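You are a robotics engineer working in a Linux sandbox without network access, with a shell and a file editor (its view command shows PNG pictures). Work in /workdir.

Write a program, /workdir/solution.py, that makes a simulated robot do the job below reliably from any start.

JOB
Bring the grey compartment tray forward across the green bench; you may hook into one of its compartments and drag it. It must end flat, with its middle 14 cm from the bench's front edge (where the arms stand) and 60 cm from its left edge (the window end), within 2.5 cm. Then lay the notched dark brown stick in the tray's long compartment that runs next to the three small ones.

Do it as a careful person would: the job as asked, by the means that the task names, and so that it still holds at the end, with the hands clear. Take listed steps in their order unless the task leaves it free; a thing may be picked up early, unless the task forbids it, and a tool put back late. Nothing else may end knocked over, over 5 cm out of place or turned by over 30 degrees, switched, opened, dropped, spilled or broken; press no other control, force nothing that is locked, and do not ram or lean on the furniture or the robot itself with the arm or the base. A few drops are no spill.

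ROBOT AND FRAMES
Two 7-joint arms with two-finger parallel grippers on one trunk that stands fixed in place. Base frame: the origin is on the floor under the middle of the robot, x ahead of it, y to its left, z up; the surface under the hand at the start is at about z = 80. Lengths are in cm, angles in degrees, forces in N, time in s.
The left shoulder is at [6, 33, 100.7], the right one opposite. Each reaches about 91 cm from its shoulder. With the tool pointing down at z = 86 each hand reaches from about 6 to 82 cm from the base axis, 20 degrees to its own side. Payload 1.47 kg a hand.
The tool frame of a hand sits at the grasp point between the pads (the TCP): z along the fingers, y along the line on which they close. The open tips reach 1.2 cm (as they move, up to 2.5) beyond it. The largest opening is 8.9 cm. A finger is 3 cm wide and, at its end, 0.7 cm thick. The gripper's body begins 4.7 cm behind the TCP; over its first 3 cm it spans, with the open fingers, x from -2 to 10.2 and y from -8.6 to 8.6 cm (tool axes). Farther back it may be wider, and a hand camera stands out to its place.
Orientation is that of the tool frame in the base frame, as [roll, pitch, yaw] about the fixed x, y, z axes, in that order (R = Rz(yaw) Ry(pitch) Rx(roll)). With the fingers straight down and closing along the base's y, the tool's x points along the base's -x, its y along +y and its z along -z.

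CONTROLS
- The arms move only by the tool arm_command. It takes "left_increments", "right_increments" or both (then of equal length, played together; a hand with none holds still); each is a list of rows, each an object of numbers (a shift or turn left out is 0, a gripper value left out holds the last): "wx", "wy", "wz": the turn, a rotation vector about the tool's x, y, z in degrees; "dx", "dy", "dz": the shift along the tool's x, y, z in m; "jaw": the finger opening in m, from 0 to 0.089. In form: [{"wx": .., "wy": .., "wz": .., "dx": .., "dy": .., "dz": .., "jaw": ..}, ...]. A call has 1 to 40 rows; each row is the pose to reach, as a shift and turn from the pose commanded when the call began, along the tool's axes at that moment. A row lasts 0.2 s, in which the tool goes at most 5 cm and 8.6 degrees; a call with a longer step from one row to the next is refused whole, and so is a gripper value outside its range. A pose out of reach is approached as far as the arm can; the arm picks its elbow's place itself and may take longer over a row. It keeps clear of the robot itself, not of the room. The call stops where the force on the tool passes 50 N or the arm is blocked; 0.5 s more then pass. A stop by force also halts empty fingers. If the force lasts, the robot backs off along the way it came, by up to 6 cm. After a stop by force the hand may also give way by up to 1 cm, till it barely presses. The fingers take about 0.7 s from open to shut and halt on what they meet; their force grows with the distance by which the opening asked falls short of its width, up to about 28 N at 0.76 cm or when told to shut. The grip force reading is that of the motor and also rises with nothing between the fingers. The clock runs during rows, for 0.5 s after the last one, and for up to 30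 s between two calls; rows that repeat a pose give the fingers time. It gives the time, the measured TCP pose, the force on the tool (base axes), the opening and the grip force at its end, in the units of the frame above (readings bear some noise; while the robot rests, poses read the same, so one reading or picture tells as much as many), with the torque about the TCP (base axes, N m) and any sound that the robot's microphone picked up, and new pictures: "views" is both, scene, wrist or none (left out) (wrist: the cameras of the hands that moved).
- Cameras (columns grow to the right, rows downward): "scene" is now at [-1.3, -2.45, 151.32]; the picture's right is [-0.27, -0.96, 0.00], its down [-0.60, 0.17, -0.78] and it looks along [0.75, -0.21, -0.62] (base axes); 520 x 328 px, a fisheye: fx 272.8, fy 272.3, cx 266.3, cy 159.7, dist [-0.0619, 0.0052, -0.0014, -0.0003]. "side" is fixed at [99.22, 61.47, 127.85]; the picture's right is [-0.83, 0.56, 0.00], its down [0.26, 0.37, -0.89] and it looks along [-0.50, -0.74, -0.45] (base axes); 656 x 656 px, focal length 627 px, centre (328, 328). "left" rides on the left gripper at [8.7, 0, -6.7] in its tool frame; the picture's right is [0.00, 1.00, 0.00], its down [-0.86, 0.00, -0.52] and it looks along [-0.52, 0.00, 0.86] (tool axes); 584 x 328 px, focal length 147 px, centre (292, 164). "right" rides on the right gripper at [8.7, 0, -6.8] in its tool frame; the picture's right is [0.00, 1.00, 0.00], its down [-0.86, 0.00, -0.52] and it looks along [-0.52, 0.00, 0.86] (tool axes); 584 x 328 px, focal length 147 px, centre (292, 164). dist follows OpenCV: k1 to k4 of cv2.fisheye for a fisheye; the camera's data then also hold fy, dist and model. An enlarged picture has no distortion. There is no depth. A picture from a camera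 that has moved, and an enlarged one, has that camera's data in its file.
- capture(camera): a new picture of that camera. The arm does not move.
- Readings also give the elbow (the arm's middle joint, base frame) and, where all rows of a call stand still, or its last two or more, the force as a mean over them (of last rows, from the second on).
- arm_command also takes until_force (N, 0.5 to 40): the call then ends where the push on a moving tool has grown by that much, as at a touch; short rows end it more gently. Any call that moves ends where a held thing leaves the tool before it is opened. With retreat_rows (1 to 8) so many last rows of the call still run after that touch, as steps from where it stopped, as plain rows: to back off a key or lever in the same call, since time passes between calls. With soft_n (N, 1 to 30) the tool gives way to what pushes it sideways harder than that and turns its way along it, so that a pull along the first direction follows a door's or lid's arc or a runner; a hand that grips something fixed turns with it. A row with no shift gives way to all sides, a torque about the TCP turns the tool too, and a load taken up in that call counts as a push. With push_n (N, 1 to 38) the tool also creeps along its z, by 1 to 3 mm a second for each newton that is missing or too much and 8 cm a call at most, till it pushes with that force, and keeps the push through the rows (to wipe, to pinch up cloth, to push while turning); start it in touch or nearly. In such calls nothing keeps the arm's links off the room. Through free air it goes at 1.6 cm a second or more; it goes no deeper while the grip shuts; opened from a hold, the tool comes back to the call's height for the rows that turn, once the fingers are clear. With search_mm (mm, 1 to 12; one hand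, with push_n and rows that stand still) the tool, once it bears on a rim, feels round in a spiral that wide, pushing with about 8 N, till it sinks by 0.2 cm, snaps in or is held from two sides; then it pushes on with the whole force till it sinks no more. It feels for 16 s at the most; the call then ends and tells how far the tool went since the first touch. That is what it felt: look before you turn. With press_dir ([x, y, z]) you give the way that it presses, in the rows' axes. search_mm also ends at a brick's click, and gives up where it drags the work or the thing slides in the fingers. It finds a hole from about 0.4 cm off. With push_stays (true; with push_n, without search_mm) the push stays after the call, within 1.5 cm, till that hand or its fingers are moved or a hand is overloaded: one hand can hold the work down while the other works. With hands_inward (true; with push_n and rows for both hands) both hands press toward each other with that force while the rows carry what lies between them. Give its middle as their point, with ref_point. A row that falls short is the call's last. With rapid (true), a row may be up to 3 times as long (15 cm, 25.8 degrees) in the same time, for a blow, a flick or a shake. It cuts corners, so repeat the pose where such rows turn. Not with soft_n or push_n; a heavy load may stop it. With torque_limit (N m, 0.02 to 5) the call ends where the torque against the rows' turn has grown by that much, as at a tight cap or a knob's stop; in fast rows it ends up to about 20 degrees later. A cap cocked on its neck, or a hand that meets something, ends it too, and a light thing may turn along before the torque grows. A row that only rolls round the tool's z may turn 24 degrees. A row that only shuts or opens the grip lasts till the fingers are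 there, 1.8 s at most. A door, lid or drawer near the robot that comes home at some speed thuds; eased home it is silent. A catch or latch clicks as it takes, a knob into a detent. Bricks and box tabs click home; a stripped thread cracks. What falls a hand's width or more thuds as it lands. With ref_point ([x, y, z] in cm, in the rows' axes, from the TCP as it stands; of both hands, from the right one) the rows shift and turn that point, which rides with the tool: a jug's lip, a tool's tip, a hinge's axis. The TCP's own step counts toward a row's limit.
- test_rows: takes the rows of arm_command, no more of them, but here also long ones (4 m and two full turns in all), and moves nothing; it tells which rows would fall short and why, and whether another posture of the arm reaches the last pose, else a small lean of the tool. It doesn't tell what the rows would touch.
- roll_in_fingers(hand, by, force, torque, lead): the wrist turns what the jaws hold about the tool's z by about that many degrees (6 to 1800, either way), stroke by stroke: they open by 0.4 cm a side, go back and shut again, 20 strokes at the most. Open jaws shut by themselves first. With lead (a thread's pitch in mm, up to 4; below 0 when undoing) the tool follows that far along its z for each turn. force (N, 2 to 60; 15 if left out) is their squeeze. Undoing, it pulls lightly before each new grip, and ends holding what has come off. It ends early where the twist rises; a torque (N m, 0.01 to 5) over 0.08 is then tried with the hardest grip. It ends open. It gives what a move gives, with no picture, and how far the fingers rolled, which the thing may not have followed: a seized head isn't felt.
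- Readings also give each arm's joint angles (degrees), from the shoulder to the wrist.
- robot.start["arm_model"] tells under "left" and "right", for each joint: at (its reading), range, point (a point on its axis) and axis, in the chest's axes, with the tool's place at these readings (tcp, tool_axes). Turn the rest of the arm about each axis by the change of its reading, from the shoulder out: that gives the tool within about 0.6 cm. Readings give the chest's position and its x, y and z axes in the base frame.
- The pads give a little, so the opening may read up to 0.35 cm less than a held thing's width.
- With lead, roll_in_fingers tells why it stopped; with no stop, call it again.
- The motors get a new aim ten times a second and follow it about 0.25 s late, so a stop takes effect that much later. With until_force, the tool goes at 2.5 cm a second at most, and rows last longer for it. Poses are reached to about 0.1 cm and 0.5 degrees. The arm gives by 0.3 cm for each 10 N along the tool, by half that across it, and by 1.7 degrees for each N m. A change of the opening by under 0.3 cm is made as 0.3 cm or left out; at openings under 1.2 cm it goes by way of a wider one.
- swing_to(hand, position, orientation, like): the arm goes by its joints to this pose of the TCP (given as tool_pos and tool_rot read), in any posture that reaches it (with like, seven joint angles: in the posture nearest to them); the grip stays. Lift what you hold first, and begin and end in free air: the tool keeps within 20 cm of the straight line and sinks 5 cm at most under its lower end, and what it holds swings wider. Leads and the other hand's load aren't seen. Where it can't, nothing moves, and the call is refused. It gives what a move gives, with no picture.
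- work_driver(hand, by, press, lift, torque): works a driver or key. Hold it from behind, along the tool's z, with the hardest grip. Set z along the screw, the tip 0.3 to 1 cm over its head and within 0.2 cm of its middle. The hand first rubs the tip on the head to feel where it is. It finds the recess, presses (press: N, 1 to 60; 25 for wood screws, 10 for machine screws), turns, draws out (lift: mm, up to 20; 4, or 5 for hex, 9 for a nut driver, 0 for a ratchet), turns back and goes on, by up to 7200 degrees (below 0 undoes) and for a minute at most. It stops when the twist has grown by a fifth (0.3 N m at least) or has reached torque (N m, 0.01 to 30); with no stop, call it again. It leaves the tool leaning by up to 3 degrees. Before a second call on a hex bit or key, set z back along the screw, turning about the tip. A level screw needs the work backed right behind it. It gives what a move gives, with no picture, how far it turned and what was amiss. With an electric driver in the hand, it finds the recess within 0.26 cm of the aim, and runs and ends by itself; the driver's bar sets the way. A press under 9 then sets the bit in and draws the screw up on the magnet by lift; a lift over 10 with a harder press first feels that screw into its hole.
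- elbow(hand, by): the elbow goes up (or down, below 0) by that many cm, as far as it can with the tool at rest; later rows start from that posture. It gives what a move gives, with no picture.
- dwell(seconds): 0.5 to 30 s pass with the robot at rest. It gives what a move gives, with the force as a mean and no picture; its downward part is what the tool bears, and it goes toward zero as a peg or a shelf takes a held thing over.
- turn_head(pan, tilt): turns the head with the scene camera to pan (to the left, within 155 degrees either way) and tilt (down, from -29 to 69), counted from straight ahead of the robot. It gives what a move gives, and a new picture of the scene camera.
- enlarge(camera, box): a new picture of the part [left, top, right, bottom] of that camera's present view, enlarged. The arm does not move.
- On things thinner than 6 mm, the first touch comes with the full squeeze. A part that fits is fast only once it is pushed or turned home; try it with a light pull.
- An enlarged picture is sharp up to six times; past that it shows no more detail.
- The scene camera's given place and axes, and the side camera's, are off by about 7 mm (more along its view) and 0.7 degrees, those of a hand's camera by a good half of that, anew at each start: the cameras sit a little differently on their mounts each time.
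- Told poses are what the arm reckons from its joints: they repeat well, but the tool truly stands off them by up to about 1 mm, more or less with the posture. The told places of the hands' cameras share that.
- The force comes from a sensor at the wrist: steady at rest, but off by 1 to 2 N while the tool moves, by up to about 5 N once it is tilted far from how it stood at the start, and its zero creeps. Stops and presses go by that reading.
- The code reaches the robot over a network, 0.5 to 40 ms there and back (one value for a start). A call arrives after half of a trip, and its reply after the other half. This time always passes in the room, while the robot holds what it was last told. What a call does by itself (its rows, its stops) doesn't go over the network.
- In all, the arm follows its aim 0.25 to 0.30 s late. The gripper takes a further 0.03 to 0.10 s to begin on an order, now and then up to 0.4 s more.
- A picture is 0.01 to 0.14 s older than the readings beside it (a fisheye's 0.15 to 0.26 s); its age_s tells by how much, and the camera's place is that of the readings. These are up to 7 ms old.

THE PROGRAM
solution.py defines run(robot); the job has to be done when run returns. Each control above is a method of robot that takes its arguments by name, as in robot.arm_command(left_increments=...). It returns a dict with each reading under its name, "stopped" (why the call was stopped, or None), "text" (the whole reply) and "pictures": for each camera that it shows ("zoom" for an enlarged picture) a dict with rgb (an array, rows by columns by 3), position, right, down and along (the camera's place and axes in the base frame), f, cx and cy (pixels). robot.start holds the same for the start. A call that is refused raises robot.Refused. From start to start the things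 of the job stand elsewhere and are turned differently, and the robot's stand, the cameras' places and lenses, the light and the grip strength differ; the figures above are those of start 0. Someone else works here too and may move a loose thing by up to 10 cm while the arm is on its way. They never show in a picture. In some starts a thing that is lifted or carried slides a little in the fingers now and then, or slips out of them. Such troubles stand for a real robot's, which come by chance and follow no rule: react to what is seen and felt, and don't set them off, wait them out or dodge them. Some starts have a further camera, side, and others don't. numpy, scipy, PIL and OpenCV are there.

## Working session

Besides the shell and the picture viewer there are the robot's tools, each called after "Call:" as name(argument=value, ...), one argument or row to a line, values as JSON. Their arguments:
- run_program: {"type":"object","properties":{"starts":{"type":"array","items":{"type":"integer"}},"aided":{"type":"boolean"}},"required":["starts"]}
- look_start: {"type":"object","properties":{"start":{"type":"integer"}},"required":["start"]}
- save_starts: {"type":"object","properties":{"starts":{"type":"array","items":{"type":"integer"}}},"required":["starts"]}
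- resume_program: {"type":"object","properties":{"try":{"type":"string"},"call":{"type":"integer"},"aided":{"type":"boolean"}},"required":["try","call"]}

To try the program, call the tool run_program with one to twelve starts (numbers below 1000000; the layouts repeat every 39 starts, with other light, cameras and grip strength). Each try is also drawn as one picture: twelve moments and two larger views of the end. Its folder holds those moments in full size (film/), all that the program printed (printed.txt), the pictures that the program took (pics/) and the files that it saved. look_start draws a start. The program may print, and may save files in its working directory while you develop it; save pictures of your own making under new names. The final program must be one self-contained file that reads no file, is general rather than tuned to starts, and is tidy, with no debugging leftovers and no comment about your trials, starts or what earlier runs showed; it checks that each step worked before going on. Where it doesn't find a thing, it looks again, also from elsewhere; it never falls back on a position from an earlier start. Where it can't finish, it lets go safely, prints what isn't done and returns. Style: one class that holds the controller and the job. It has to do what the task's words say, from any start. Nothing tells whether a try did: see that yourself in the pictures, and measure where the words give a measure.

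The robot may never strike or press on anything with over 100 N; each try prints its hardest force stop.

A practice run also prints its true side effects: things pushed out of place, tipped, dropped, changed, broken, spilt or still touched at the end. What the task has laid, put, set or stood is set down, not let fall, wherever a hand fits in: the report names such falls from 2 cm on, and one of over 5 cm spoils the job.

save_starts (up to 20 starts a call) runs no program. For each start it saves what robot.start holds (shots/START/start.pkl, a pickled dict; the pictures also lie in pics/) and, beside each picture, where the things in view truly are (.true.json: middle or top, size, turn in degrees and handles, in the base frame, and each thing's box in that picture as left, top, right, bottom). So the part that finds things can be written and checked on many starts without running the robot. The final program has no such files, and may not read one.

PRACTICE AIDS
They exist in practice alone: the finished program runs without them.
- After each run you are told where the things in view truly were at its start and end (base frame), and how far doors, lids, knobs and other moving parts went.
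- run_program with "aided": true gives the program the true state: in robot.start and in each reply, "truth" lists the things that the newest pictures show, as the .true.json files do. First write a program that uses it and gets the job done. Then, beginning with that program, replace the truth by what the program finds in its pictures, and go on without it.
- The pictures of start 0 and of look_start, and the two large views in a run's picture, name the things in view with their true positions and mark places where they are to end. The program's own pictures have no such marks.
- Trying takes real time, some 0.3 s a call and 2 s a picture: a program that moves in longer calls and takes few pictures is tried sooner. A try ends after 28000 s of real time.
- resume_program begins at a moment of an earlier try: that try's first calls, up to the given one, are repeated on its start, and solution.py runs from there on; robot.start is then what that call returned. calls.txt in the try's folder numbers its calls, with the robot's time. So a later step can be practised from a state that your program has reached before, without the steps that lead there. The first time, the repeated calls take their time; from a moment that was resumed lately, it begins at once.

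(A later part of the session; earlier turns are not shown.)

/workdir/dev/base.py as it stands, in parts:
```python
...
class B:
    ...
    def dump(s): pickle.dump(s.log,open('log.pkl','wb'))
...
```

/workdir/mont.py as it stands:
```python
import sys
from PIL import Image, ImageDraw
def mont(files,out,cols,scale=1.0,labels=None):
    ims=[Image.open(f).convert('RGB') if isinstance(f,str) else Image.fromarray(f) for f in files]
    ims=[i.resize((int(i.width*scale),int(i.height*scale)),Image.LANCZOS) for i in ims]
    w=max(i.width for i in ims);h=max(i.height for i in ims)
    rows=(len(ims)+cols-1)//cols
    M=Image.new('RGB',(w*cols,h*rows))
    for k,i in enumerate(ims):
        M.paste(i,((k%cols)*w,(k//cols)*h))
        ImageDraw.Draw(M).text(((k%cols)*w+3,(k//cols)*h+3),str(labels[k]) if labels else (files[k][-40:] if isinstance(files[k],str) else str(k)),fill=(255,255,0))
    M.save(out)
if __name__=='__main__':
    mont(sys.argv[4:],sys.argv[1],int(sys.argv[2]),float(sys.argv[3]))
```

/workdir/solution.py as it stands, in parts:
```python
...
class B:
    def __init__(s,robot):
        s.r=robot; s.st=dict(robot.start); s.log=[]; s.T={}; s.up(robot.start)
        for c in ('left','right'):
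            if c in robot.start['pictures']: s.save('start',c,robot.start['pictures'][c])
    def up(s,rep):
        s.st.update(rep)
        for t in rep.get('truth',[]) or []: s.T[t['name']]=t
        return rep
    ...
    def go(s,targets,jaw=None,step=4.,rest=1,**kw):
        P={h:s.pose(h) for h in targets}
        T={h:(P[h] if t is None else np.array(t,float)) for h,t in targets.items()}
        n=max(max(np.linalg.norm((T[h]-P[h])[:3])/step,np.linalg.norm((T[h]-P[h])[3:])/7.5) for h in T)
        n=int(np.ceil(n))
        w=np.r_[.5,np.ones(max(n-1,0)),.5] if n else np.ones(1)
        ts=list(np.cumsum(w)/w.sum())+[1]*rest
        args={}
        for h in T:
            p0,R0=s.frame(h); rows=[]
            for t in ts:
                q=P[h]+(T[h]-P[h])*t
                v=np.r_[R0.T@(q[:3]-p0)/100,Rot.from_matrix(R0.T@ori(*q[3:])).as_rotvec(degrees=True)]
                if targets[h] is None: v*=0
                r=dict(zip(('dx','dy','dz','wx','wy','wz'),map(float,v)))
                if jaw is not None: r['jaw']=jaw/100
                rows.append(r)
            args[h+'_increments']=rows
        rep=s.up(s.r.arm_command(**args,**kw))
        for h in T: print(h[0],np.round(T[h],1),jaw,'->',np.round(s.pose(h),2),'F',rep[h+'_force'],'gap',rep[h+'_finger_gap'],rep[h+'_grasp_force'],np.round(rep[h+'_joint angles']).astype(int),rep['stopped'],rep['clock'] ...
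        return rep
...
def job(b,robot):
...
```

```bash
cd /workdir
mkdir -p data; for s in 1 2 3 6 9 13 16 18; do cp runs/006_start$s/log.pkl data/a$s.pkl; done; cp dev/log4.pkl data/a0.pkl; ls -la data | head -4
cat > dev/cal.py <<'E'
import numpy as np, cv2, pickle, sys, time, itertools
from scipy.spatial.transform import Rotation as Rot
from scipy.optimize import least_squares
np.set_printoptions(suppress=True,linewidth=200,precision=2)
Z=80.
class View:
    def __init__(s,e,mount=np.zeros(6)):
        p=e['pic']; s.e=e; s.rgb=p['rgb']; s.f,s.c=p['f'],np.array([p['cx'],p['cy']])
        s.p0=np.array(p['position'],float); s.A0=np.array([p['right'],p['down'],p['along']],float).T
        h=e['cam']; s.tp=np.array(e['st'][h+'_tool_pos']); s.tR=Rot.from_euler('xyz',e['st'][h+'_tool_rot'],degrees=True).as_matrix(); s.gap=e['st'][h+'_finger_gap']
        s.set(mount)
        im=cv2.GaussianBlur(s.rgb.astype(np.float32),(0,0),.7)
        s.green=(im[...,1]-np.maximum(im[...,0],im[...,2]))/(im[...,1]+12)
    def set(s,m):
        s.p=s.p0+s.A0@m[:3]; s.A=s.A0@Rot.from_rotvec(m[3:6],degrees=True).as_matrix()
    def pix(s,P):
        d=(np.asarray(P,float)-s.p)@s.A
        return s.c+s.f*d[...,:2]/np.maximum(d[...,2:],1e-3)
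    def hit(s,u,z=Z):
        u=np.asarray(u,float)
        r=np.concatenate([(u-s.c)/s.f,np.ones(u.shape[:-1]+(1,))],-1)@s.A.T
        return (s.p+r*((z-s.p[2])/r[...,2:]))[...,:2]
    def free(s,grow=.7):
        m=np.ones(s.rgb.shape[:2],np.uint8); g=s.gap/2; tip=2.5-1.3*(max(s.gap-2,0)/6.9)**2.5
        def piece(*levels):
            pts=[(a*(x+grow),y,z) for x,y0,y1,z in levels for a in(1,-1) for y in(y0,y1)]
            cv2.fillConvexPoly(m,cv2.convexHull(np.round(s.pix(np.array(pts)@s.tR.T+s.tp)-.5).astype(np.int32)),0)
        for k in(1,-1):
            piece((1.5,k*(g-grow),k*(g+1.4+grow),tip+grow),(1.5,k*(g-grow),k*(g+1.8+grow),tip-5))
            piece((1.5,k*(g-grow),k*(g+1.8+grow),tip-4.5),(2,k*.3,k*(g+5.6+grow),-6.5))
        piece((2.6,-7,7,-4.7),(3.7,-8,8,-9))
        return m
    def rect(s,img,org,n,res,z=Z,border=0):
        gx,gy=np.meshgrid(org[0]+res*np.arange(n[0]),org[1]+res*np.arange(n[1]),indexing='ij')
        u=(s.pix(np.dstack([gx,gy,np.full_like(gx,z)]))-.5).astype(np.float32)
        return cv2.remap(img.astype(np.float32),u[...,0],u[...,1],cv2.INTER_LINEAR,borderValue=border)
def calibrate(views,verbose=True):
    res=.15; m=np.zeros(6); centre=np.mean([v.tp[:2] for v in views],0); org=centre-27; n=(360,360); half=18
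    for reach in (14,4):
        maps=[]
        for v in views:
            v.set(m)
            ok=v.rect((v.green>.1)*v.free(),org,n,res)>.99
            g=np.log(v.rect(v.rgb.mean(2),org,n,res)+10)
            maps.append((cv2.GaussianBlur(g,(0,0),.8)-cv2.GaussianBlur(g,(0,0),4),ok))
        M=[]
        for i,j in itertools.combinations(range(len(views)),2):
            (a,oka),(b,okb)=maps[i],maps[j]; ok=oka&okb; A=[];Bq=[];sc=[]
            for r,c in itertools.product(range(half+reach,360-half-reach,24),repeat=2):
                if not ok[r-half-3:r+half+4,c-half-3:c+half+4].all(): continue
                S=cv2.matchTemplate(b[r-half-reach:r+half+reach+1,c-half-reach:c+half+reach+1],a[r-half:r+half+1,c-half:c+half+1],cv2.TM_CCOEFF_NORMED)
                y,x=np.unravel_index(S.argmax(),S.shape); sc.append(S.max())
                if S.max()<.3 or not(0<y<2*reach and 0<x<2*reach): continue
                sub=[.5*(l-h)/(l+h-2*S[y,x]) for l,h in((S[y-1,x],S[y+1,x]),(S[y,x-1],S[y,x+1]))]
                p=org+res*np.array([r,c]); A.append([*p,Z]); Bq.append([*(p+res*(np.array([y,x])-reach+sub)),Z])
            if verbose and reach==4: print('  pair',i,j,len(sc),len(A),np.round(np.median(sc),2) if sc else None,end=';')
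            if A: M.append((i,j,views[i].pix(A),views[j].pix(Bq)))
        def f(m):
            for v in views: v.set(m)
            return np.concatenate([(views[i].hit(a)-views[j].hit(b)).ravel() for i,j,a,b in M]+[m*.1])
        m=least_squares(f,m,loss='soft_l1',f_scale=.1).x
        r=least_squares(f,m,loss='cauchy',f_scale=.08); m=r.x
    if verbose: print('\n mount',m,'med res',np.median(abs(r.fun)).round(3),len(r.fun)//2)
    return m
if __name__=='__main__':
    out={}
    for s in (0,1,2,3,6,9,13,16,18):
        L=pickle.load(open(f'data/a{s}.pkl','rb'))
        for h in('left','right'):
            t=time.time(); print(s,h,end=' ')
            out[s,h]=calibrate([View(e) for e in L if e['cam']==h and e['name'] in('A','B','C','D')])
            print('   ABD',calibrate([View(e) for e in L if e['cam']==h and e['name'] in('A','B','D')],False),'SBD',calibrate([View(e) for e in L if e['cam']==h and e['name'] in('start','B','D')],False))
    pickle.dump(out,open('data/mounts.pkl','wb'))
E
python3 dev/cal.py | cut -c1-170
```

```text
total 173504
drwxr-xr-x 2 agent agent     4096 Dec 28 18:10 .
drwxr-xr-x 8 agent agent     4096 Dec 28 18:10 ..
-rw-r--r-- 1 agent agent 21653500 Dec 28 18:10 a0.pkl
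0 left   pair 0 1 17 17 0.94;  pair 0 2 67 67 0.92;  pair 0 3 54 54 0.81;  pair 1 2 25 25 0.93;  pair 1 3 22 22 0.83;  pair 2 3 54 54 0.79;
 mount [-0.19  0.58 -0.12  0.08  0.03  0.37] med res 0.008 242
   ABD [-0.19  0.56 -0.07  0.03  0.02  0.41] SBD [-0.19  0.58 -0.09  0.08  0.02  0.36]
0 right   pair 0 1 22 22 0.92;  pair 0 2 64 64 0.91;  pair 0 3 48 48 0.82;  pair 1 2 29 29 0.91;  pair 1 3 25 25 0.85;  pair 2 3 50 50 0.83;
 mount [ 0.08 -0.2  -0.13 -0.07  0.17 -0.16] med res 0.008 241
   ABD [ 0.09 -0.21 -0.09 -0.08  0.17 -0.21] SBD [ 0.11 -0.22 -0.11 -0.12  0.15 -0.24]
1 left   pair 0 1 34 34 0.92;  pair 0 2 52 51 0.9;  pair 0 3 19 19 0.75;  pair 1 2 34 33 0.89;  pair 1 3 11 11 0.86;  pair 2 3 16 16 0.79;
 mount [-0.01  0.05 -0.45 -0.02 -0.04 -0.51] med res 0.011 167
   ABD [-0.04  0.05 -0.46 -0.04 -0.02 -0.43] SBD [-0.08  0.04 -0.51 -0.08  0.06 -0.37]
1 right   pair 0 1 31 31 0.91;  pair 0 2 54 54 0.88;  pair 0 3 37 37 0.71;  pair 1 2 36 36 0.86;  pair 1 3 10 10 0.8;  pair 2 3 26 26 0.72;
 mount [ 0.03 -0.15  0.1   0.22  0.08 -0.27] med res 0.018 197
   ABD [ 0.02 -0.15  0.04  0.2   0.08 -0.33] SBD [ 0.05 -0.19  0.05  0.15  0.02 -0.34]
2 left   pair 0 1 27 27 0.76;  pair 0 2 51 51 0.69;  pair 0 3 24 23 0.52;  pair 1 2 27 27 0.71;  pair 1 3 15 15 0.51;  pair 2 3 22 22 0.54;
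 mount [-0.2   0.07 -0.18 -0.36 -0.02  0.17] med res 0.018 168
   ABD [-0.2   0.07 -0.23 -0.38 -0.01  0.2 ] SBD [-0.24  0.03 -0.27 -0.43  0.09  0.29]
2 right   pair 0 1 24 24 0.91;  pair 0 2 43 43 0.88;  pair 0 3 33 33 0.76;  pair 1 2 27 27 0.88;  pair 1 3 5 5 0.82;  pair 2 3 23 23 0.76;
 mount [ 0.23  0.13 -0.14  0.14  0.03 -0.14] med res 0.022 158
   ABD [ 0.23  0.12 -0.11  0.13  0.05 -0.15] SBD [ 0.17  0.1   0.02  0.1   0.15 -0.13]
3 left   pair 0 1 23 23 0.88;  pair 0 2 57 57 0.81;  pair 0 3 30 30 0.61;  pair 1 2 25 25 0.83;  pair 1 3 20 20 0.63;  pair 2 3 25 25 0.68;
 mount [-0.1   0.15  0.22  0.06 -0.03  0.16] med res 0.012 183
   ABD [-0.1   0.14  0.21  0.06 -0.03  0.11] SBD [-0.06  0.17  0.23  0.12 -0.1   0.12]
3 right   pair 0 1 30 30 0.88;  pair 0 2 62 62 0.85;  pair 0 3 30 30 0.66;  pair 1 2 32 32 0.84;  pair 1 3 10 10 0.76;  pair 2 3 29 29 0.72;
 mount [-0.02 -0.12 -0.09 -0.14  0.06 -0.12] med res 0.009 196
   ABD [-0.02 -0.13 -0.03 -0.15  0.06 -0.13] SBD [ 0.02 -0.1  -0.08 -0.1   0.01 -0.18]
6 left   pair 0 1 24 24 0.9;  pair 0 2 59 59 0.9;  pair 0 3 32 32 0.78;  pair 1 2 26 26 0.89;  pair 1 3 13 13 0.81;  pair 2 3 29 29 0.82;
 mount [ 0.22 -0.25 -0.23  0.01 -0.09 -0.46] med res 0.011 186
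   ABD [ 0.24 -0.25 -0.23 -0.   -0.12 -0.43] SBD [ 0.21 -0.24 -0.25  0.04 -0.08 -0.48]
6 right   pair 0 1 12 12 0.81;  pair 0 2 54 54 0.81;  pair 0 3 34 33 0.63;  pair 1 2 16 16 0.81;  pair 1 3 9 9 0.71;  pair 2 3 27 27 0.7;
 mount [-0.14  0.68  0.33 -0.03 -0.05 -0.13] med res 0.014 154
   ABD [-0.17  0.7   0.27 -0.   -0.01 -0.12] SBD [-0.13  0.71  0.29  0.   -0.05 -0.16]
9 left   pair 0 1 23 23 0.9;  pair 0 2 46 46 0.87;  pair 0 3 27 26 0.67;  pair 1 2 23 23 0.86;  pair 1 3 10 10 0.85;  pair 2 3 16 16 0.71;
 mount [-0.03  0.27  0.03 -0.31 -0.37  0.06] med res 0.016 147
   ABD [-0.04  0.24  0.01 -0.38 -0.36  0.05] SBD [ 0.04  0.23  0.1  -0.41 -0.46  0.03]
9 right   pair 0 1 24 24 0.84;  pair 0 2 45 45 0.82;  pair 0 3 25 25 0.61;  pair 1 2 25 25 0.82;  pair 1 3 3 3 0.77;  pair 2 3 22 22 0.64;
 mount [ 0.12  0.33  0.27  0.03 -0.47 -0.  ] med res 0.013 147
   ABD [ 0.11  0.35  0.26  0.05 -0.46 -0.05] SBD [ 0.11  0.33  0.21  0.02 -0.49 -0.01]
13 left   pair 0 1 25 25 0.92;  pair 0 2 67 67 0.91;  pair 0 3 35 35 0.78;  pair 1 2 26 26 0.91;  pair 1 3 18 18 0.8;  pair 2 3 31 31 0.81;
 mount [-0.28 -0.35  0.63 -0.08  0.32  0.32] med res 0.013 205
   ABD [-0.27 -0.35  0.62 -0.05  0.32  0.16] SBD [-0.25 -0.32  0.62 -0.07  0.27  0.29]
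13 right   pair 0 1 31 31 0.93;  pair 0 2 56 56 0.91;  pair 0 3 44 44 0.75;  pair 1 2 32 32 0.91;  pair 1 3 13 13 0.84;  pair 2 3 31 31 0.77;
 mount [ 0.22 -0.22 -0.09 -0.37  0.03 -0.3 ] med res 0.011 210
   ABD [ 0.21 -0.19 -0.1  -0.31  0.05 -0.34] SBD [ 0.24 -0.23 -0.13 -0.39 -0.   -0.41]
16 left   pair 0 1 33 33 0.92;  pair 0 2 61 61 0.92;  pair 0 3 25 25 0.72;  pair 1 2 34 34 0.92;  pair 1 3 23 19 0.7;  pair 2 3 22 22 0.76;
 mount [ 0.38  0.25 -0.69 -0.28 -0.18  0.11] med res 0.009 197
   ABD [ 0.37  0.26 -0.7  -0.27 -0.17  0.16] SBD [ 0.39  0.25 -0.75 -0.31 -0.17  0.16]
16 right   pair 0 1 16 16 0.94;  pair 0 2 53 53 0.94;  pair 0 3 25 25 0.72;  pair 1 2 19 19 0.93;  pair 1 3 4 4 0.85;  pair 2 3 25 25 0.78;
 mount [-0.26  0.4   0.29  0.01  0.11  0.04] med res 0.007 145
   ABD [-0.24  0.4   0.3  -0.02  0.1  -0.03] SBD [-0.25  0.39  0.29 -0.04  0.1  -0.07]
18 left   pair 0 1 24 23 0.84;  pair 0 2 65 64 0.84;  pair 0 3 37 36 0.65;  pair 1 2 26 26 0.84;  pair 1 3 17 14 0.69;  pair 2 3 29 28 0.68;
 mount [ 0.19 -0.06 -0.03  0.47  0.26 -0.31] med res 0.009 194
   ABD [ 0.18 -0.05 -0.01  0.48  0.26 -0.3 ] SBD [ 0.19 -0.06 -0.01  0.51  0.27 -0.39]
18 right   pair 0 1 13 13 0.9;  pair 0 2 53 53 0.91;  pair 0 3 37 37 0.76;  pair 1 2 15 15 0.89;  pair 1 3 11 11 0.8;  pair 2 3 31 31 0.8;
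 mount [ 0.11  0.2  -0.27  0.14  0.03 -0.02] med res 0.01 163
   ABD [ 0.08  0.18 -0.29  0.1   0.06 -0.04] SBD [ 0.1   0.2  -0.29  0.13  0.04 -0.04]
```

```bash
cd /workdir
cat > dev/geo.py <<'E'
import sys; sys.path[:0]=['dev','.']
from cal import *
from mont import mont
M=pickle.load(open('data/mounts.pkl','rb'))
ims=[];lab=[]
for s,n,z in ((0,'traylow',83.5),(0,'traylow',83.1),(13,'trayhover91',83.1)):
    L=pickle.load(open(f'data/a{s}.pkl','rb'))
    e=[e for e in L if e['name']==n][0]; v=View(e,M[s,e['cam']]); c=np.array(e['T']['drawer tray']['centre'][:2])
    im=v.rect(v.rgb,c-[12,15],(481,601),.05,z).astype(np.uint8).copy()
    for k in range(-12,13): cv2.line(im,(295,240+20*k),(305+(k%5==0)*8,240+20*k),(255,0,0))
    for k in range(-15,16): cv2.line(im,(300+20*k,115),(300+20*k,125+(k%5==0)*8),(255,0,0))
    cv2.rectangle(im,(40,40),(560,440),(0,0,255))
    ims.append(im);lab.append(f'{s}{n}{z}')
    g=v.rect(v.rgb.mean(2),c-[12,15],(481,601),.05,z)
    print(s,n,z,'cam',v.p-[*c,0])
for s,n in((0,'stickhover88'),(9,'stickhover88'),(16,'stickhover88')):
    L=pickle.load(open(f'data/a{s}.pkl','rb'))
    e=[e for e in L if e['name']==n][0]; v=View(e,M[s,e['cam']]); t=e['T']['notched wooden stick']; c=np.array(t['centre'][:2])
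    im=v.rect(v.rgb,c-[6,7.5],(481,601),.025,81).astype(np.uint8).copy()
    a=np.radians(t['yaw']+90); u=np.array([np.cos(a),np.sin(a)]); w=np.array([-u[1],u[0]])
    P=np.array([u*4.2*i+w*j for i,j in((1,1),(1,-1),(-1,-1),(-1,1))])*40+[240,300]
    cv2.polylines(im,[P[:,::-1].round().astype(np.int32)],True,(0,0,255)); ims.append(im); lab.append(f'{s}{n}')
mont(ims,'pics/a.png',3,1,lab)
# brightness profiles across the dividers from cameras at different x
for s in (0,13,16):
  L=pickle.load(open(f'data/a{s}.pkl','rb'))
  for n in ('trayhover100','trayhover91','traylow','in','over'):
    e=[e for e in L if e['name']==n][0]; v=View(e,M[s,e['cam']]); c=np.array(e['T']['drawer tray']['centre'][:2])
    g=v.rect(v.green,c+[-12,-1],(1201,5),.02,83.5,border=np.nan).mean(1); x=np.linspace(-12,12,1201)
    t=x[g<.17]; h=v.rect(v.green,c+[2,-15],(5,1501),.02,83.5,border=np.nan).mean(0); y=np.linspace(-15,15,1501)[h<.17]
    print(s,n,'cam',v.p-[*c,0],'x',t.min().round(2),t.max().round(2),'y',y.min().round(2),y.max().round(2))
E
python3 dev/geo.py
```

```text
0 traylow 83.5 cam [-0.76  0.21 97.1 ]
0 traylow 83.1 cam [-0.76  0.21 97.1 ]
13 trayhover91 83.1 cam [ 0.59  4.3  99.58]
0 trayhover100 cam [ -6.42   0.23 109.56] x -10.32 9.96 y -13.24 13.12
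0 trayhover91 cam [ -0.97   0.08 100.58] x -12.0 9.92 y -13.12 13.02
0 traylow cam [-0.76  0.21 97.1 ] x -12.0 9.44 y -13.04 13.02
0 in cam [-0.66  0.22 93.25] x -12.0 6.66 y -12.98 15.0
0 over cam [ 1.44  5.89 94.17] x -12.0 9.92 y -13.12 9.14
13 trayhover100 cam [ -4.98   4.26 108.69] x -10.16 9.98 y -13.1 13.1
13 trayhover91 cam [ 0.59  4.3  99.58] x -12.0 9.98 y -12.96 15.0
13 traylow cam [ 0.54  4.29 96.17] x -12.0 9.92 y -12.86 15.0
13 in cam [ 0.49  4.36 92.54] x -12.0 7.3 y -12.84 15.0
13 over cam [ 1.31  5.69 94.15] x -12.0 9.88 y -12.92 8.9
16 trayhover100 cam [ -5.19   3.71 110.12] x -10.16 12.0 y -13.1 13.12
16 trayhover91 cam [  0.21   3.69 101.02] x -12.0 12.0 y -12.96 13.06
16 traylow cam [ 0.31  3.64 97.57] x -12.0 9.94 y -12.92 12.96
16 in cam [ 0.16  3.58 94.  ] x -12.0 7.92 y -12.84 12.92
16 over cam [ 1.05  5.09 94.12] x -12.0 10.02 y -12.94 8.32
```

View /workdir/pics/a.png

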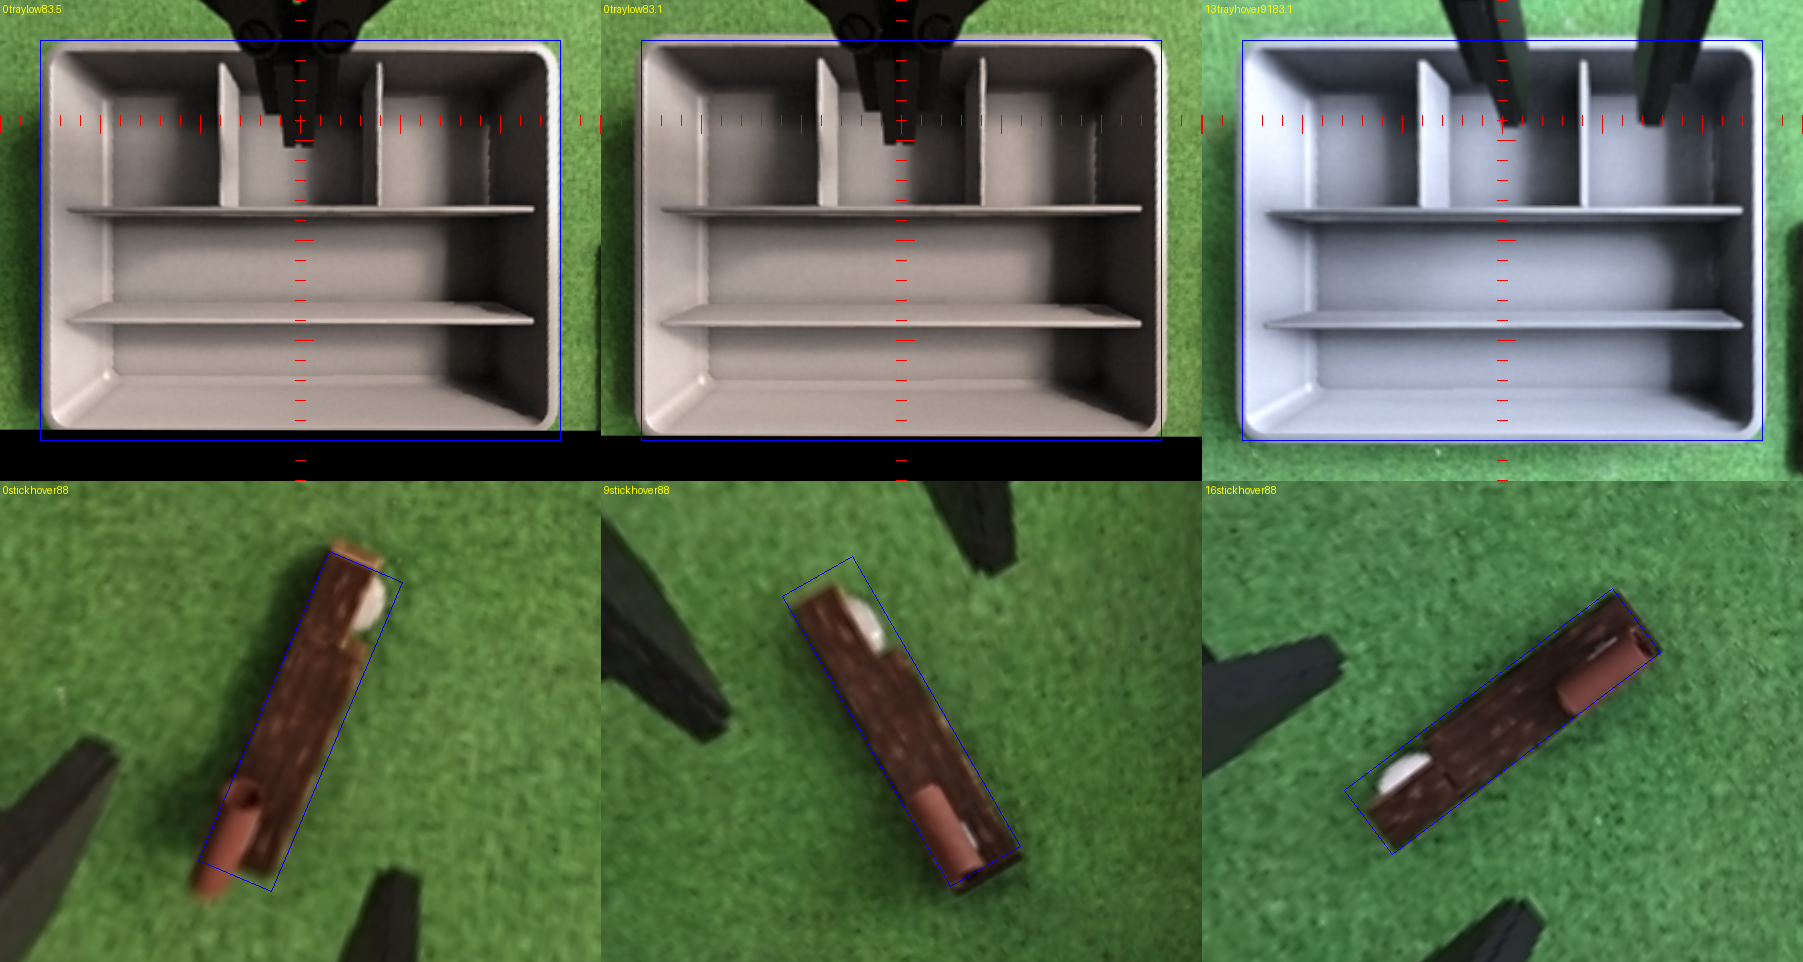

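```bash
cd /workdir
cat > dev/col.py <<'E'
import sys; sys.path[:0]=['dev','.']
from cal import *
from mont import mont
M=pickle.load(open('data/mounts.pkl','rb'))
ims=[];lab=[]
for s in (0,1,2,3,6,9,13,16,18):
  L=pickle.load(open(f'data/a{s}.pkl','rb'))
  for n,h in (('D','left'),('D','right'),('up2','right')):
    e=[e for e in L if e['name']==n and e['cam']==h][0]; v=View(e,M[s,h])
    im=cv2.GaussianBlur(v.rgb.astype(np.float32),(0,0),.7); R,G,B=np.moveaxis(im,2,0); red=(R-G)/(R+G+20)
    def at(P): 
        u=np.clip(v.pix(P).astype(int),0,[583,327]); return u[:,1],u[:,0]
    t=e['T']['notched wooden stick']; a=np.radians(t['yaw']+90); S=at([[t['centre'][0]+np.cos(a)*k,t['centre'][1]+np.sin(a)*k,t['centre'][2]] for k in np.linspace(-2,2,20)])
    c=e['T']['drawer tray']['centre']; T=at([[c[0]+i,c[1]+j,83.3] for i in list(np.arange(-9,-2,.5))+list(np.arange(5,9,.5)) for j in np.arange(-8,12,.5)])
    F=v.green>.15
    p=lambda x,q:np.percentile(x,q)
    print(s,n,h[0],'felt g',p(v.green[F],[5,50]),'Gv',int(np.median(G[F])),'tray g',p(v.green[T],[50,98]),'red',p(red[T],[50,98]),'stick',np.median(im[S],0).astype(int),'red',p(red[S],[10,50]))
    if s in(2,9,18) :
        g=np.clip(v.green/np.median(v.green[F]),0,1); o=np.dstack([np.clip(red*5,0,1),g,1-v.free()*1.]); ims+= [v.rgb,(o*255).astype(np.uint8)] if n!='D' or h=='right' else []
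mont(ims,'pics/a.png',4,.8)
E
python3 dev/col.py
```

```text
0 D l felt g [0.21 0.26] Gv 144 tray g [-0.08 -0.06] red [0.04 0.05] stick [74 45 32] red [0.2  0.21]
0 D r felt g [0.2  0.24] Gv 141 tray g [-0.1  -0.07] red [0.05 0.06] stick [84 49 35] red [0.21 0.23]
0 up2 r felt g [0.19 0.23] Gv 144 tray g [-0.09 -0.02] red [0.05 0.06] stick [78 46 34] red [0.21 0.22]
1 D l felt g [0.25 0.3 ] Gv 121 tray g [-0.04 -0.03] red [0.02 0.03] stick [64 40 32] red [0.18 0.19]
1 D r felt g [0.23 0.29] Gv 109 tray g [-0.07 -0.05] red [0.03 0.05] stick [69 45 36] red [0.18 0.18]
1 up2 r felt g [0.24 0.29] Gv 109 tray g [-0.06  0.07] red [0.03 0.04] stick [67 41 34] red [0.19 0.2 ]
2 D l felt g [0.26 0.35] Gv 103 tray g [-0.12 -0.03] red [-0.02  0.02] stick [53 39 32] red [0.11 0.12]
2 D r felt g [0.26 0.34] Gv 105 tray g [-0.07 -0.03] red [0.   0.03] stick [13 13 11] red [-0.    0.01]
2 up2 r felt g [0.28 0.35] Gv 107 tray g [-0.13  0.14] red [-0.02  0.04] stick [72 51 49] red [0.14 0.15]
3 D l felt g [0.26 0.31] Gv 125 tray g [-0.03 -0.  ] red [0.01 0.03] stick [75 49 39] red [0.17 0.17]
3 D r felt g [0.25 0.31] Gv 128 tray g [-0.04  0.  ] red [0.02 0.04] stick [99 75 65] red [0.12 0.13]
3 up2 r felt g [0.26 0.31] Gv 123 tray g [-0.02  0.11] red [0.01 0.03] stick [69 46 37] red [0.16 0.18]
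6 D l felt g [0.27 0.33] Gv 111 tray g [-0.05 -0.02] red [0.   0.02] stick [47 32 26] red [0.14 0.16]
6 D r felt g [0.28 0.35] Gv 100 tray g [-0.06 -0.01] red [-0.    0.01] stick [44 30 26] red [0.14 0.15]
6 up2 r felt g [0.29 0.36] Gv 101 tray g [-0.08  0.34] red [-0.    0.02] stick [46 31 29] red [0.14 0.15]
9 D l felt g [0.23 0.27] Gv 120 tray g [-0.06 -0.04] red [0.03 0.05] stick [68 42 34] red [0.19 0.2 ]
9 D r felt g [0.23 0.28] Gv 128 tray g [-0.06 -0.03] red [0.03 0.05] stick [77 52 41] red [0.15 0.17]
9 up2 r felt g [0.23 0.28] Gv 135 tray g [-0.05  0.28] red [0.02 0.05] stick [64 40 32] red [0.17 0.18]
13 D l felt g [0.26 0.32] Gv 163 tray g [-0.11 -0.06] red [-0.02 -0.01] stick [84 60 53] red [0.12 0.15]
13 D r felt g [0.26 0.32] Gv 166 tray g [-0.07 -0.01] red [-0.01  0.  ] stick [102  76  67] red [0.12 0.13]
13 up2 r felt g [0.28 0.33] Gv 201 tray g [-0.08  0.21] red [-0.02 -0.  ] stick [113  81  74] red [0.14 0.14]
16 D l felt g [0.27 0.33] Gv 141 tray g [-0.11 -0.08] red [-0.01  0.01] stick [65 46 40] red [0.13 0.15]
16 D r felt g [0.28 0.33] Gv 135 tray g [-0.09 -0.04] red [-0.01  0.01] stick [68 47 44] red [0.14 0.15]
16 up2 r felt g [0.29 0.34] Gv 144 tray g [-0.11  0.31] red [-0.01 -0.  ] stick [71 50 47] red [0.14 0.15]
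18 D l felt g [0.27 0.35] Gv 91 tray g [-0.04 -0.01] red [0.01 0.03] stick [46 31 26] red [0.13 0.15]
18 D r felt g [0.28 0.36] Gv 79 tray g [-0.02  0.01] red [0.01 0.02] stick [40 27 22] red [0.13 0.14]
18 up2 r felt g [0.28 0.35] Gv 58 tray g [-0.07  0.11] red [-0.02  0.01] stick [28 20 17] red [0.11 0.12]
```

View /workdir/pics/a.png

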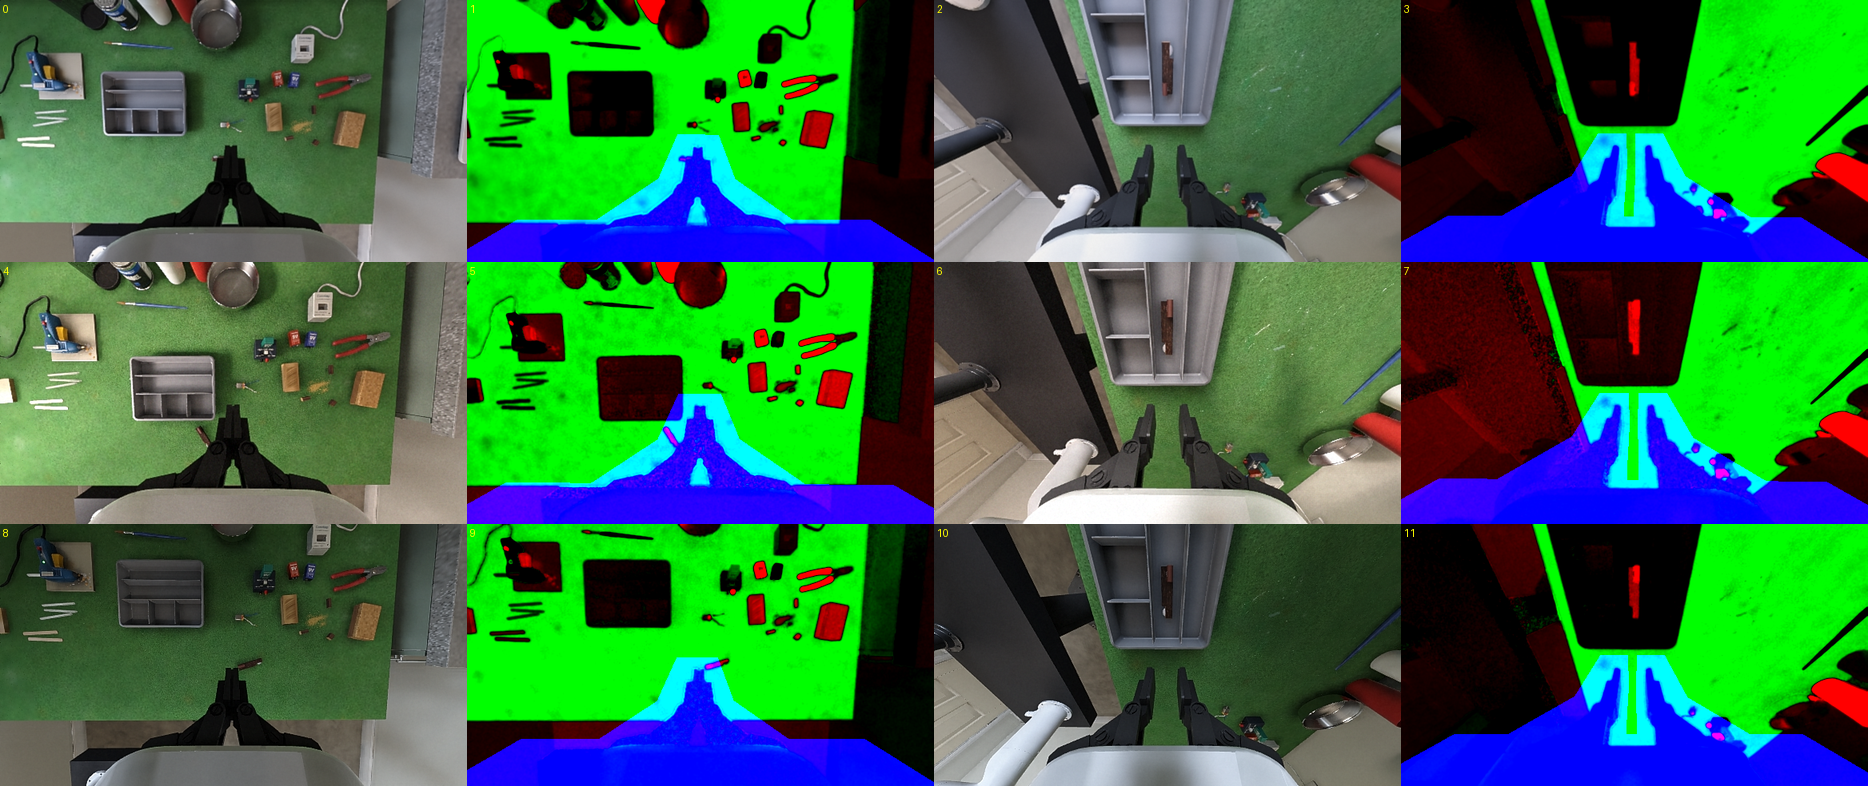

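```bash
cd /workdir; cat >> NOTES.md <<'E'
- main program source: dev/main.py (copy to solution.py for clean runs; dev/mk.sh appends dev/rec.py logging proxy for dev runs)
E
cat > dev/main.py <<'E'
"""Drag the grey compartment tray to its place on the bench, then lay the notched stick in it.

Lengths are in cm and angles in degrees, in the robot's base frame.

A hand's pose is [x, y, z, heading, lean]: heading is the direction in which its camera stands from
the fingers, and lean tips the fingers that way, which lifts the camera.
The tray's pose is [x, y, yaw]; its own x runs from the small compartments to the long ones.
The stick's pose is [x, y, z, heading, pitch], of the middle of its body.
"""
import itertools
from types import SimpleNamespace

import cv2
import numpy as np
from scipy.ndimage import map_coordinates
from scipy.optimize import least_squares
from scipy.spatial.transform import Rotation

# The job.
GOAL_FROM_FRONT = 14.0
GOAL_FROM_LEFT = 60.0
GOAL_SLACK = 1.5
ROUNDS = 12

# The robot.
SIDE = {"left": 1, "right": -1}
SHOULDER = np.array([6.0, 33.0, 100.7])
TCP_TO_WRIST, WRIST_OFFSET, ARM_SPAN = 24.7, 7.6, 62.5
TIP = 2.5                                   # how far nearly shut fingers reach beyond the TCP
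FINGER_HALF_WIDTH, TIP_THICKNESS, FINGER_THICKNESS, TIP_LENGTH = 1.5, 0.7, 1.35, 1.1
WIDE_OPEN = 8.9
TOUCH_N = 4.0

# The things.
BENCH_Z = 80.0
TRAY_HALF = np.array([10.0, 13.0])
RIM_Z, DIVIDER_Z, FLOOR_Z = BENCH_Z + 3.35, BENCH_Z + 3.0, BENCH_Z + 0.4
FOOT_INSET = 0.9
DIVIDERS = np.array([[[-1.45, -12.0], [-1.45, 12.0]], [[4.25, -12.0], [4.25, 12.0]],
                     [[-9.2, -4.1], [-1.45, -4.1]], [[-9.2, 4.1], [-1.45, 4.1]]])
SLOT_X, SLOT_HALF = 1.4, np.array([2.7, 11.6])      # the long compartment next to the small ones
PINCH = np.array([-5.5, 4.1])                       # where a hand takes a short divider
STICK_HALF = np.array([4.2, 1.0, 0.5])

GRIP_HEIGHT = TIP + 0.2                     # of the TCP over the underside of a held stick
CARRY_Z = BENCH_Z + 4.8 + GRIP_HEIGHT
PINCH_Z = FLOOR_Z + 1.0 + TIP

# Poses of the left hand; the right one mirrors them.
CALIBRATION_POSES = ([52, 30, 98, -160, 0], [52, 36, 97, -90, 0], [46, 45, 102, 0, 0])
SPARE_CALIBRATION_POSES = ([46, 30, 95, -45, 10], [48, 28, 95, -130, 0], [42, 52, 100, 0, 10])
SURVEY_POSES = ([56, 17, 110, 0, 24], [62, 26, 108, 0, 32], [46, 14, 108, 0, 15], [54, 34, 108, -40, 25])
PARK_POSE = [46, 45, 104, 0, 0]


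def direction(angle):
    return np.array([np.cos(np.radians(angle)), np.sin(np.radians(angle))])


def turned(points, angle):
    c, s = direction(angle)
    return np.asarray(points, float) @ np.array([[c, s], [-s, c]])


def wrapped(angle, middle, period=360):
    return (angle - middle + period / 2) % period - period / 2 + middle


def at_height(points, z):
    points = np.asarray(points, float)
    return np.concatenate([points, np.full(points.shape[:-1] + (1,), z)], -1)


def grid(low, high, step):
    xs, ys = (np.arange(a, b + step / 2, step) for a, b in zip(low, high))
    return np.stack(np.meshgrid(xs, ys, indexing="ij"), -1)


def corners(half):
    return np.array(list(itertools.product(*[(-h, h) for h in half])))


def box_distance(points, half):
    """Signed distance of plane points from a rectangle about the origin."""
    excess = np.abs(points) - half
    return np.linalg.norm(np.maximum(excess, 0), axis=-1) + np.minimum(excess.max(-1), 0)


def hull_distance(points, vertices):
    """Signed distance of plane points from the convex hull of some vertices."""
    hull = vertices[cv2.convexHull(vertices.astype(np.float32), returnPoints=False).ravel()]
    edges = np.roll(hull, -1, 0) - hull
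    normals = edges[:, ::-1] * [1, -1] / (np.linalg.norm(edges, axis=1, keepdims=True) + 1e-9)
    return (points @ normals.T - (hull * normals).sum(1)).max(-1)


def tool_axes(heading, lean):
    return Rotation.from_euler("ZXY", [heading, 180, lean], degrees=True).as_matrix()


def mirrored(pose, hand):
    return np.array(pose, float) * [1, SIDE[hand], 1, SIDE[hand], 1]


def raised(pose, by):
    """The pose drawn back along the fingers."""
    return np.r_[pose[:3] - by * tool_axes(*pose[3:])[:, 2], pose[3:]]


def reach_margin(hand, pose):
    """How much farther the arm could comfortably stretch at this pose."""
    along = tool_axes(*pose[3:])[:, 2]
    wrist = pose[:3] - TCP_TO_WRIST * along - SHOULDER * [1, SIDE[hand], 1]
    axial = wrist @ along
    return ARM_SPAN - np.hypot(np.linalg.norm(wrist - axial * along) - WRIST_OFFSET, axial)


def from_tray(tray, points):
    return turned(points, tray[2]) + tray[:2]


def to_tray(tray, points):
    return turned(np.asarray(points)[..., :2] - tray[:2], -tray[2])


def tray_corners(tray):
    return np.vstack([at_height(from_tray(tray, corners(TRAY_HALF)), RIM_Z),
                      at_height(from_tray(tray, corners(TRAY_HALF - FOOT_INSET)), BENCH_Z)])


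def tray_crests(tray):
    """Points along the tops of the tray's walls and dividers."""
    rim = [np.linspace(ring[a], ring[b], 80) for ring in (corners(TRAY_HALF), corners(TRAY_HALF - 0.7))
           for a, b in ((0, 1), (1, 3), (3, 2), (2, 0))]
    dividers = [np.linspace(a, b, 80) for a, b in DIVIDERS]
    return np.vstack([at_height(from_tray(tray, np.vstack(rim)), RIM_Z),
                      at_height(from_tray(tray, np.vstack(dividers)), DIVIDER_Z)])


def from_stick(stick, points):
    return np.asarray(points, float) @ tool_axes(*stick[3:]).T + stick[:3]


def stick_axis(stick, half=STICK_HALF[0]):
    return from_stick(stick, np.outer(np.linspace(-half, half, 15), [1, 0, 0]))


def mount_camera(view, mount):
    """Place the view's camera: as told, then shifted and turned by the mount's error."""
    view.position = view.told_position + view.told_axes @ mount[:3]
    view.axes = view.told_axes @ Rotation.from_rotvec(mount[3:], degrees=True).as_matrix()


def project(view, points):
    local = (np.asarray(points, float) - view.position) @ view.axes
    return view.centre + view.focal * local[..., :2] / np.maximum(local[..., 2:], 0.05)


def cast(view, pixels, z):
    """Where the rays through these pixels meet the level z."""
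    rays = at_height((pixels - view.centre) / view.focal, 1.0) @ view.axes.T
    return (view.position + rays * (z - view.position[2]) / rays[..., 2:])[..., :2]


def sample(view, image, points):
    """The image's values where these points appear, 0 outside the picture."""
    pixels = (project(view, points) - 0.5).astype(np.float32)
    values = cv2.remap(image.astype(np.float32), pixels.reshape(len(pixels), -1, 2), None, cv2.INTER_LINEAR)
    return values.reshape(pixels.shape[:-1])


def covered(view, points):
    """Mask of the pixels within the convex hull of these points."""
    mask = np.zeros(view.shape, np.uint8)
    pixels = np.round(project(view, points) - 0.5).astype(np.int32)
    return cv2.fillConvexPoly(mask, cv2.convexHull(pixels), 1) > 0


def best_rectangle(evidence, cells, step, turn, half, ring, ring_weight):
    """Score and [x, y, angle] of the rectangle with most evidence inside it and least in a ring round it."""
    radius = step * np.ceil((np.linalg.norm(half) + ring[1]) / step)
    offsets = grid([-radius] * 2, [radius] * 2, step)
    best = (-np.inf, None)
    for angle in np.arange(-90, 90, turn):
        distance = box_distance(turned(offsets, -angle), half)
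        inside, around = distance < 0, (distance > ring[0]) & (distance < ring[1])
        kernel = inside / inside.sum() - ring_weight * around / around.sum()
        score = cv2.filter2D(evidence.astype(np.float32), -1, kernel, borderType=cv2.BORDER_CONSTANT)
        peak = np.unravel_index(score.argmax(), score.shape)
        if score[peak] > best[0]:
            best = (score[peak], np.r_[cells[peak], angle])
    return best


class TrayAndStick:
    """The controller and the job. A step that goes wrong raises RuntimeError; the job then looks anew."""

    def __init__(self, robot):
        self.robot = robot
        self.readings = dict(robot.start)
        self.mount = {hand: np.zeros(6) for hand in SIDE}
        self.front = self.left = self.goal = None       # an edge is (inward normal, offset)
        self.tray = self.stick = None
        self.clutter = np.zeros((0, 2))
        self.holder = None                              # the hand that has the stick
        self.overhang = 0.0                             # from its TCP to the stick's middle

    # ------------------------------------------------------------------ moving

    def frame(self, hand):
        axes = Rotation.from_euler("xyz", self.readings[hand + "_tool_rot"], degrees=True).as_matrix()
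        return np.array(self.readings[hand + "_tool_pos"], float), axes

    def pose(self, hand):
        position, axes = self.frame(hand)
        heading = wrapped(np.degrees(np.arctan2(axes[0, 1], -axes[1, 1])), -50 * SIDE[hand])
        return np.r_[position, heading, np.degrees(np.arcsin(axes[2, 0]))]

    def gap(self, hand):
        return self.readings[hand + "_finger_gap"]

    def command(self, rows, jaw=None, **options):
        if jaw is not None:
            rows = {hand: [dict(row, jaw=jaw / 100) for row in rows[hand]] for hand in rows}
        reply = self.robot.arm_command(**{hand + "_increments": rows[hand] for hand in rows}, **options)
        self.readings.update(reply)
        if self.holder and jaw is None and self.gap(self.holder) < 0.5:
            self.holder = None
            raise RuntimeError("the stick slipped out of the fingers")
        return reply["stopped"]

    def rows(self, hand, poses):
        position, axes = self.frame(hand)
        rows = []
        for pose in poses:
            shift = axes.T @ (pose[:3] - position) / 100
            turn = Rotation.from_matrix(axes.T @ tool_axes(*pose[3:])).as_rotvec(degrees=True)
            rows.append(dict(zip(("dx", "dy", "dz", "wx", "wy", "wz"), map(float, np.r_[shift, turn]))))
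        return rows

    def move(self, targets, step=4.0, jaw=None, slack=1.0):
        """Take the hands in straight lines to their poses, at most `step` cm a row."""
        starts = {hand: self.pose(hand) for hand in targets}
        ways = {hand: targets[hand] - starts[hand] for hand in targets}
        count = max(max(np.linalg.norm(way[:3]) / step, np.linalg.norm(way[3:]) / 7.5) for way in ways.values())
        legs = int(count // 22) + 1
        pace = np.r_[0.5, np.ones(int(count / legs)), 0.5, 0.0]
        for leg in range(legs):
            shares = (leg + np.cumsum(pace) / pace.sum()) / legs
            stopped = self.command({hand: self.rows(hand, starts[hand] + np.outer(shares, ways[hand]))
                                    for hand in targets}, jaw)
            if stopped:
                raise RuntimeError(stopped)
        for hand, target in targets.items():
            if np.linalg.norm((self.pose(hand) - target)[:3]) > slack:
                raise RuntimeError(f"the {hand} hand fell short of its pose")

    def feel_to(self, hand, target):
        """Move slowly until the hand touches something; return how far short of the target it ended."""
        start = self.pose(hand)
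        count = int(np.linalg.norm((target - start)[:3]) / 2) + 1
        self.command({hand: self.rows(hand, np.linspace(start, target, count + 1)[1:])}, until_force=TOUCH_N)
        return np.linalg.norm((self.pose(hand) - target)[:3])

    def set_jaw(self, hand, opening):
        self.command({hand: [{}, {}]}, jaw=opening)

    def rise(self, hand, by):
        self.move({hand: self.pose(hand) + [0, 0, by, 0, 0]}, step=2.0, slack=3.0)

    def approach(self, hand, pose, slack=1.0):
        """Bring one hand to a pose in free air while the other makes room."""
        other = next(name for name in SIDE if name != hand)
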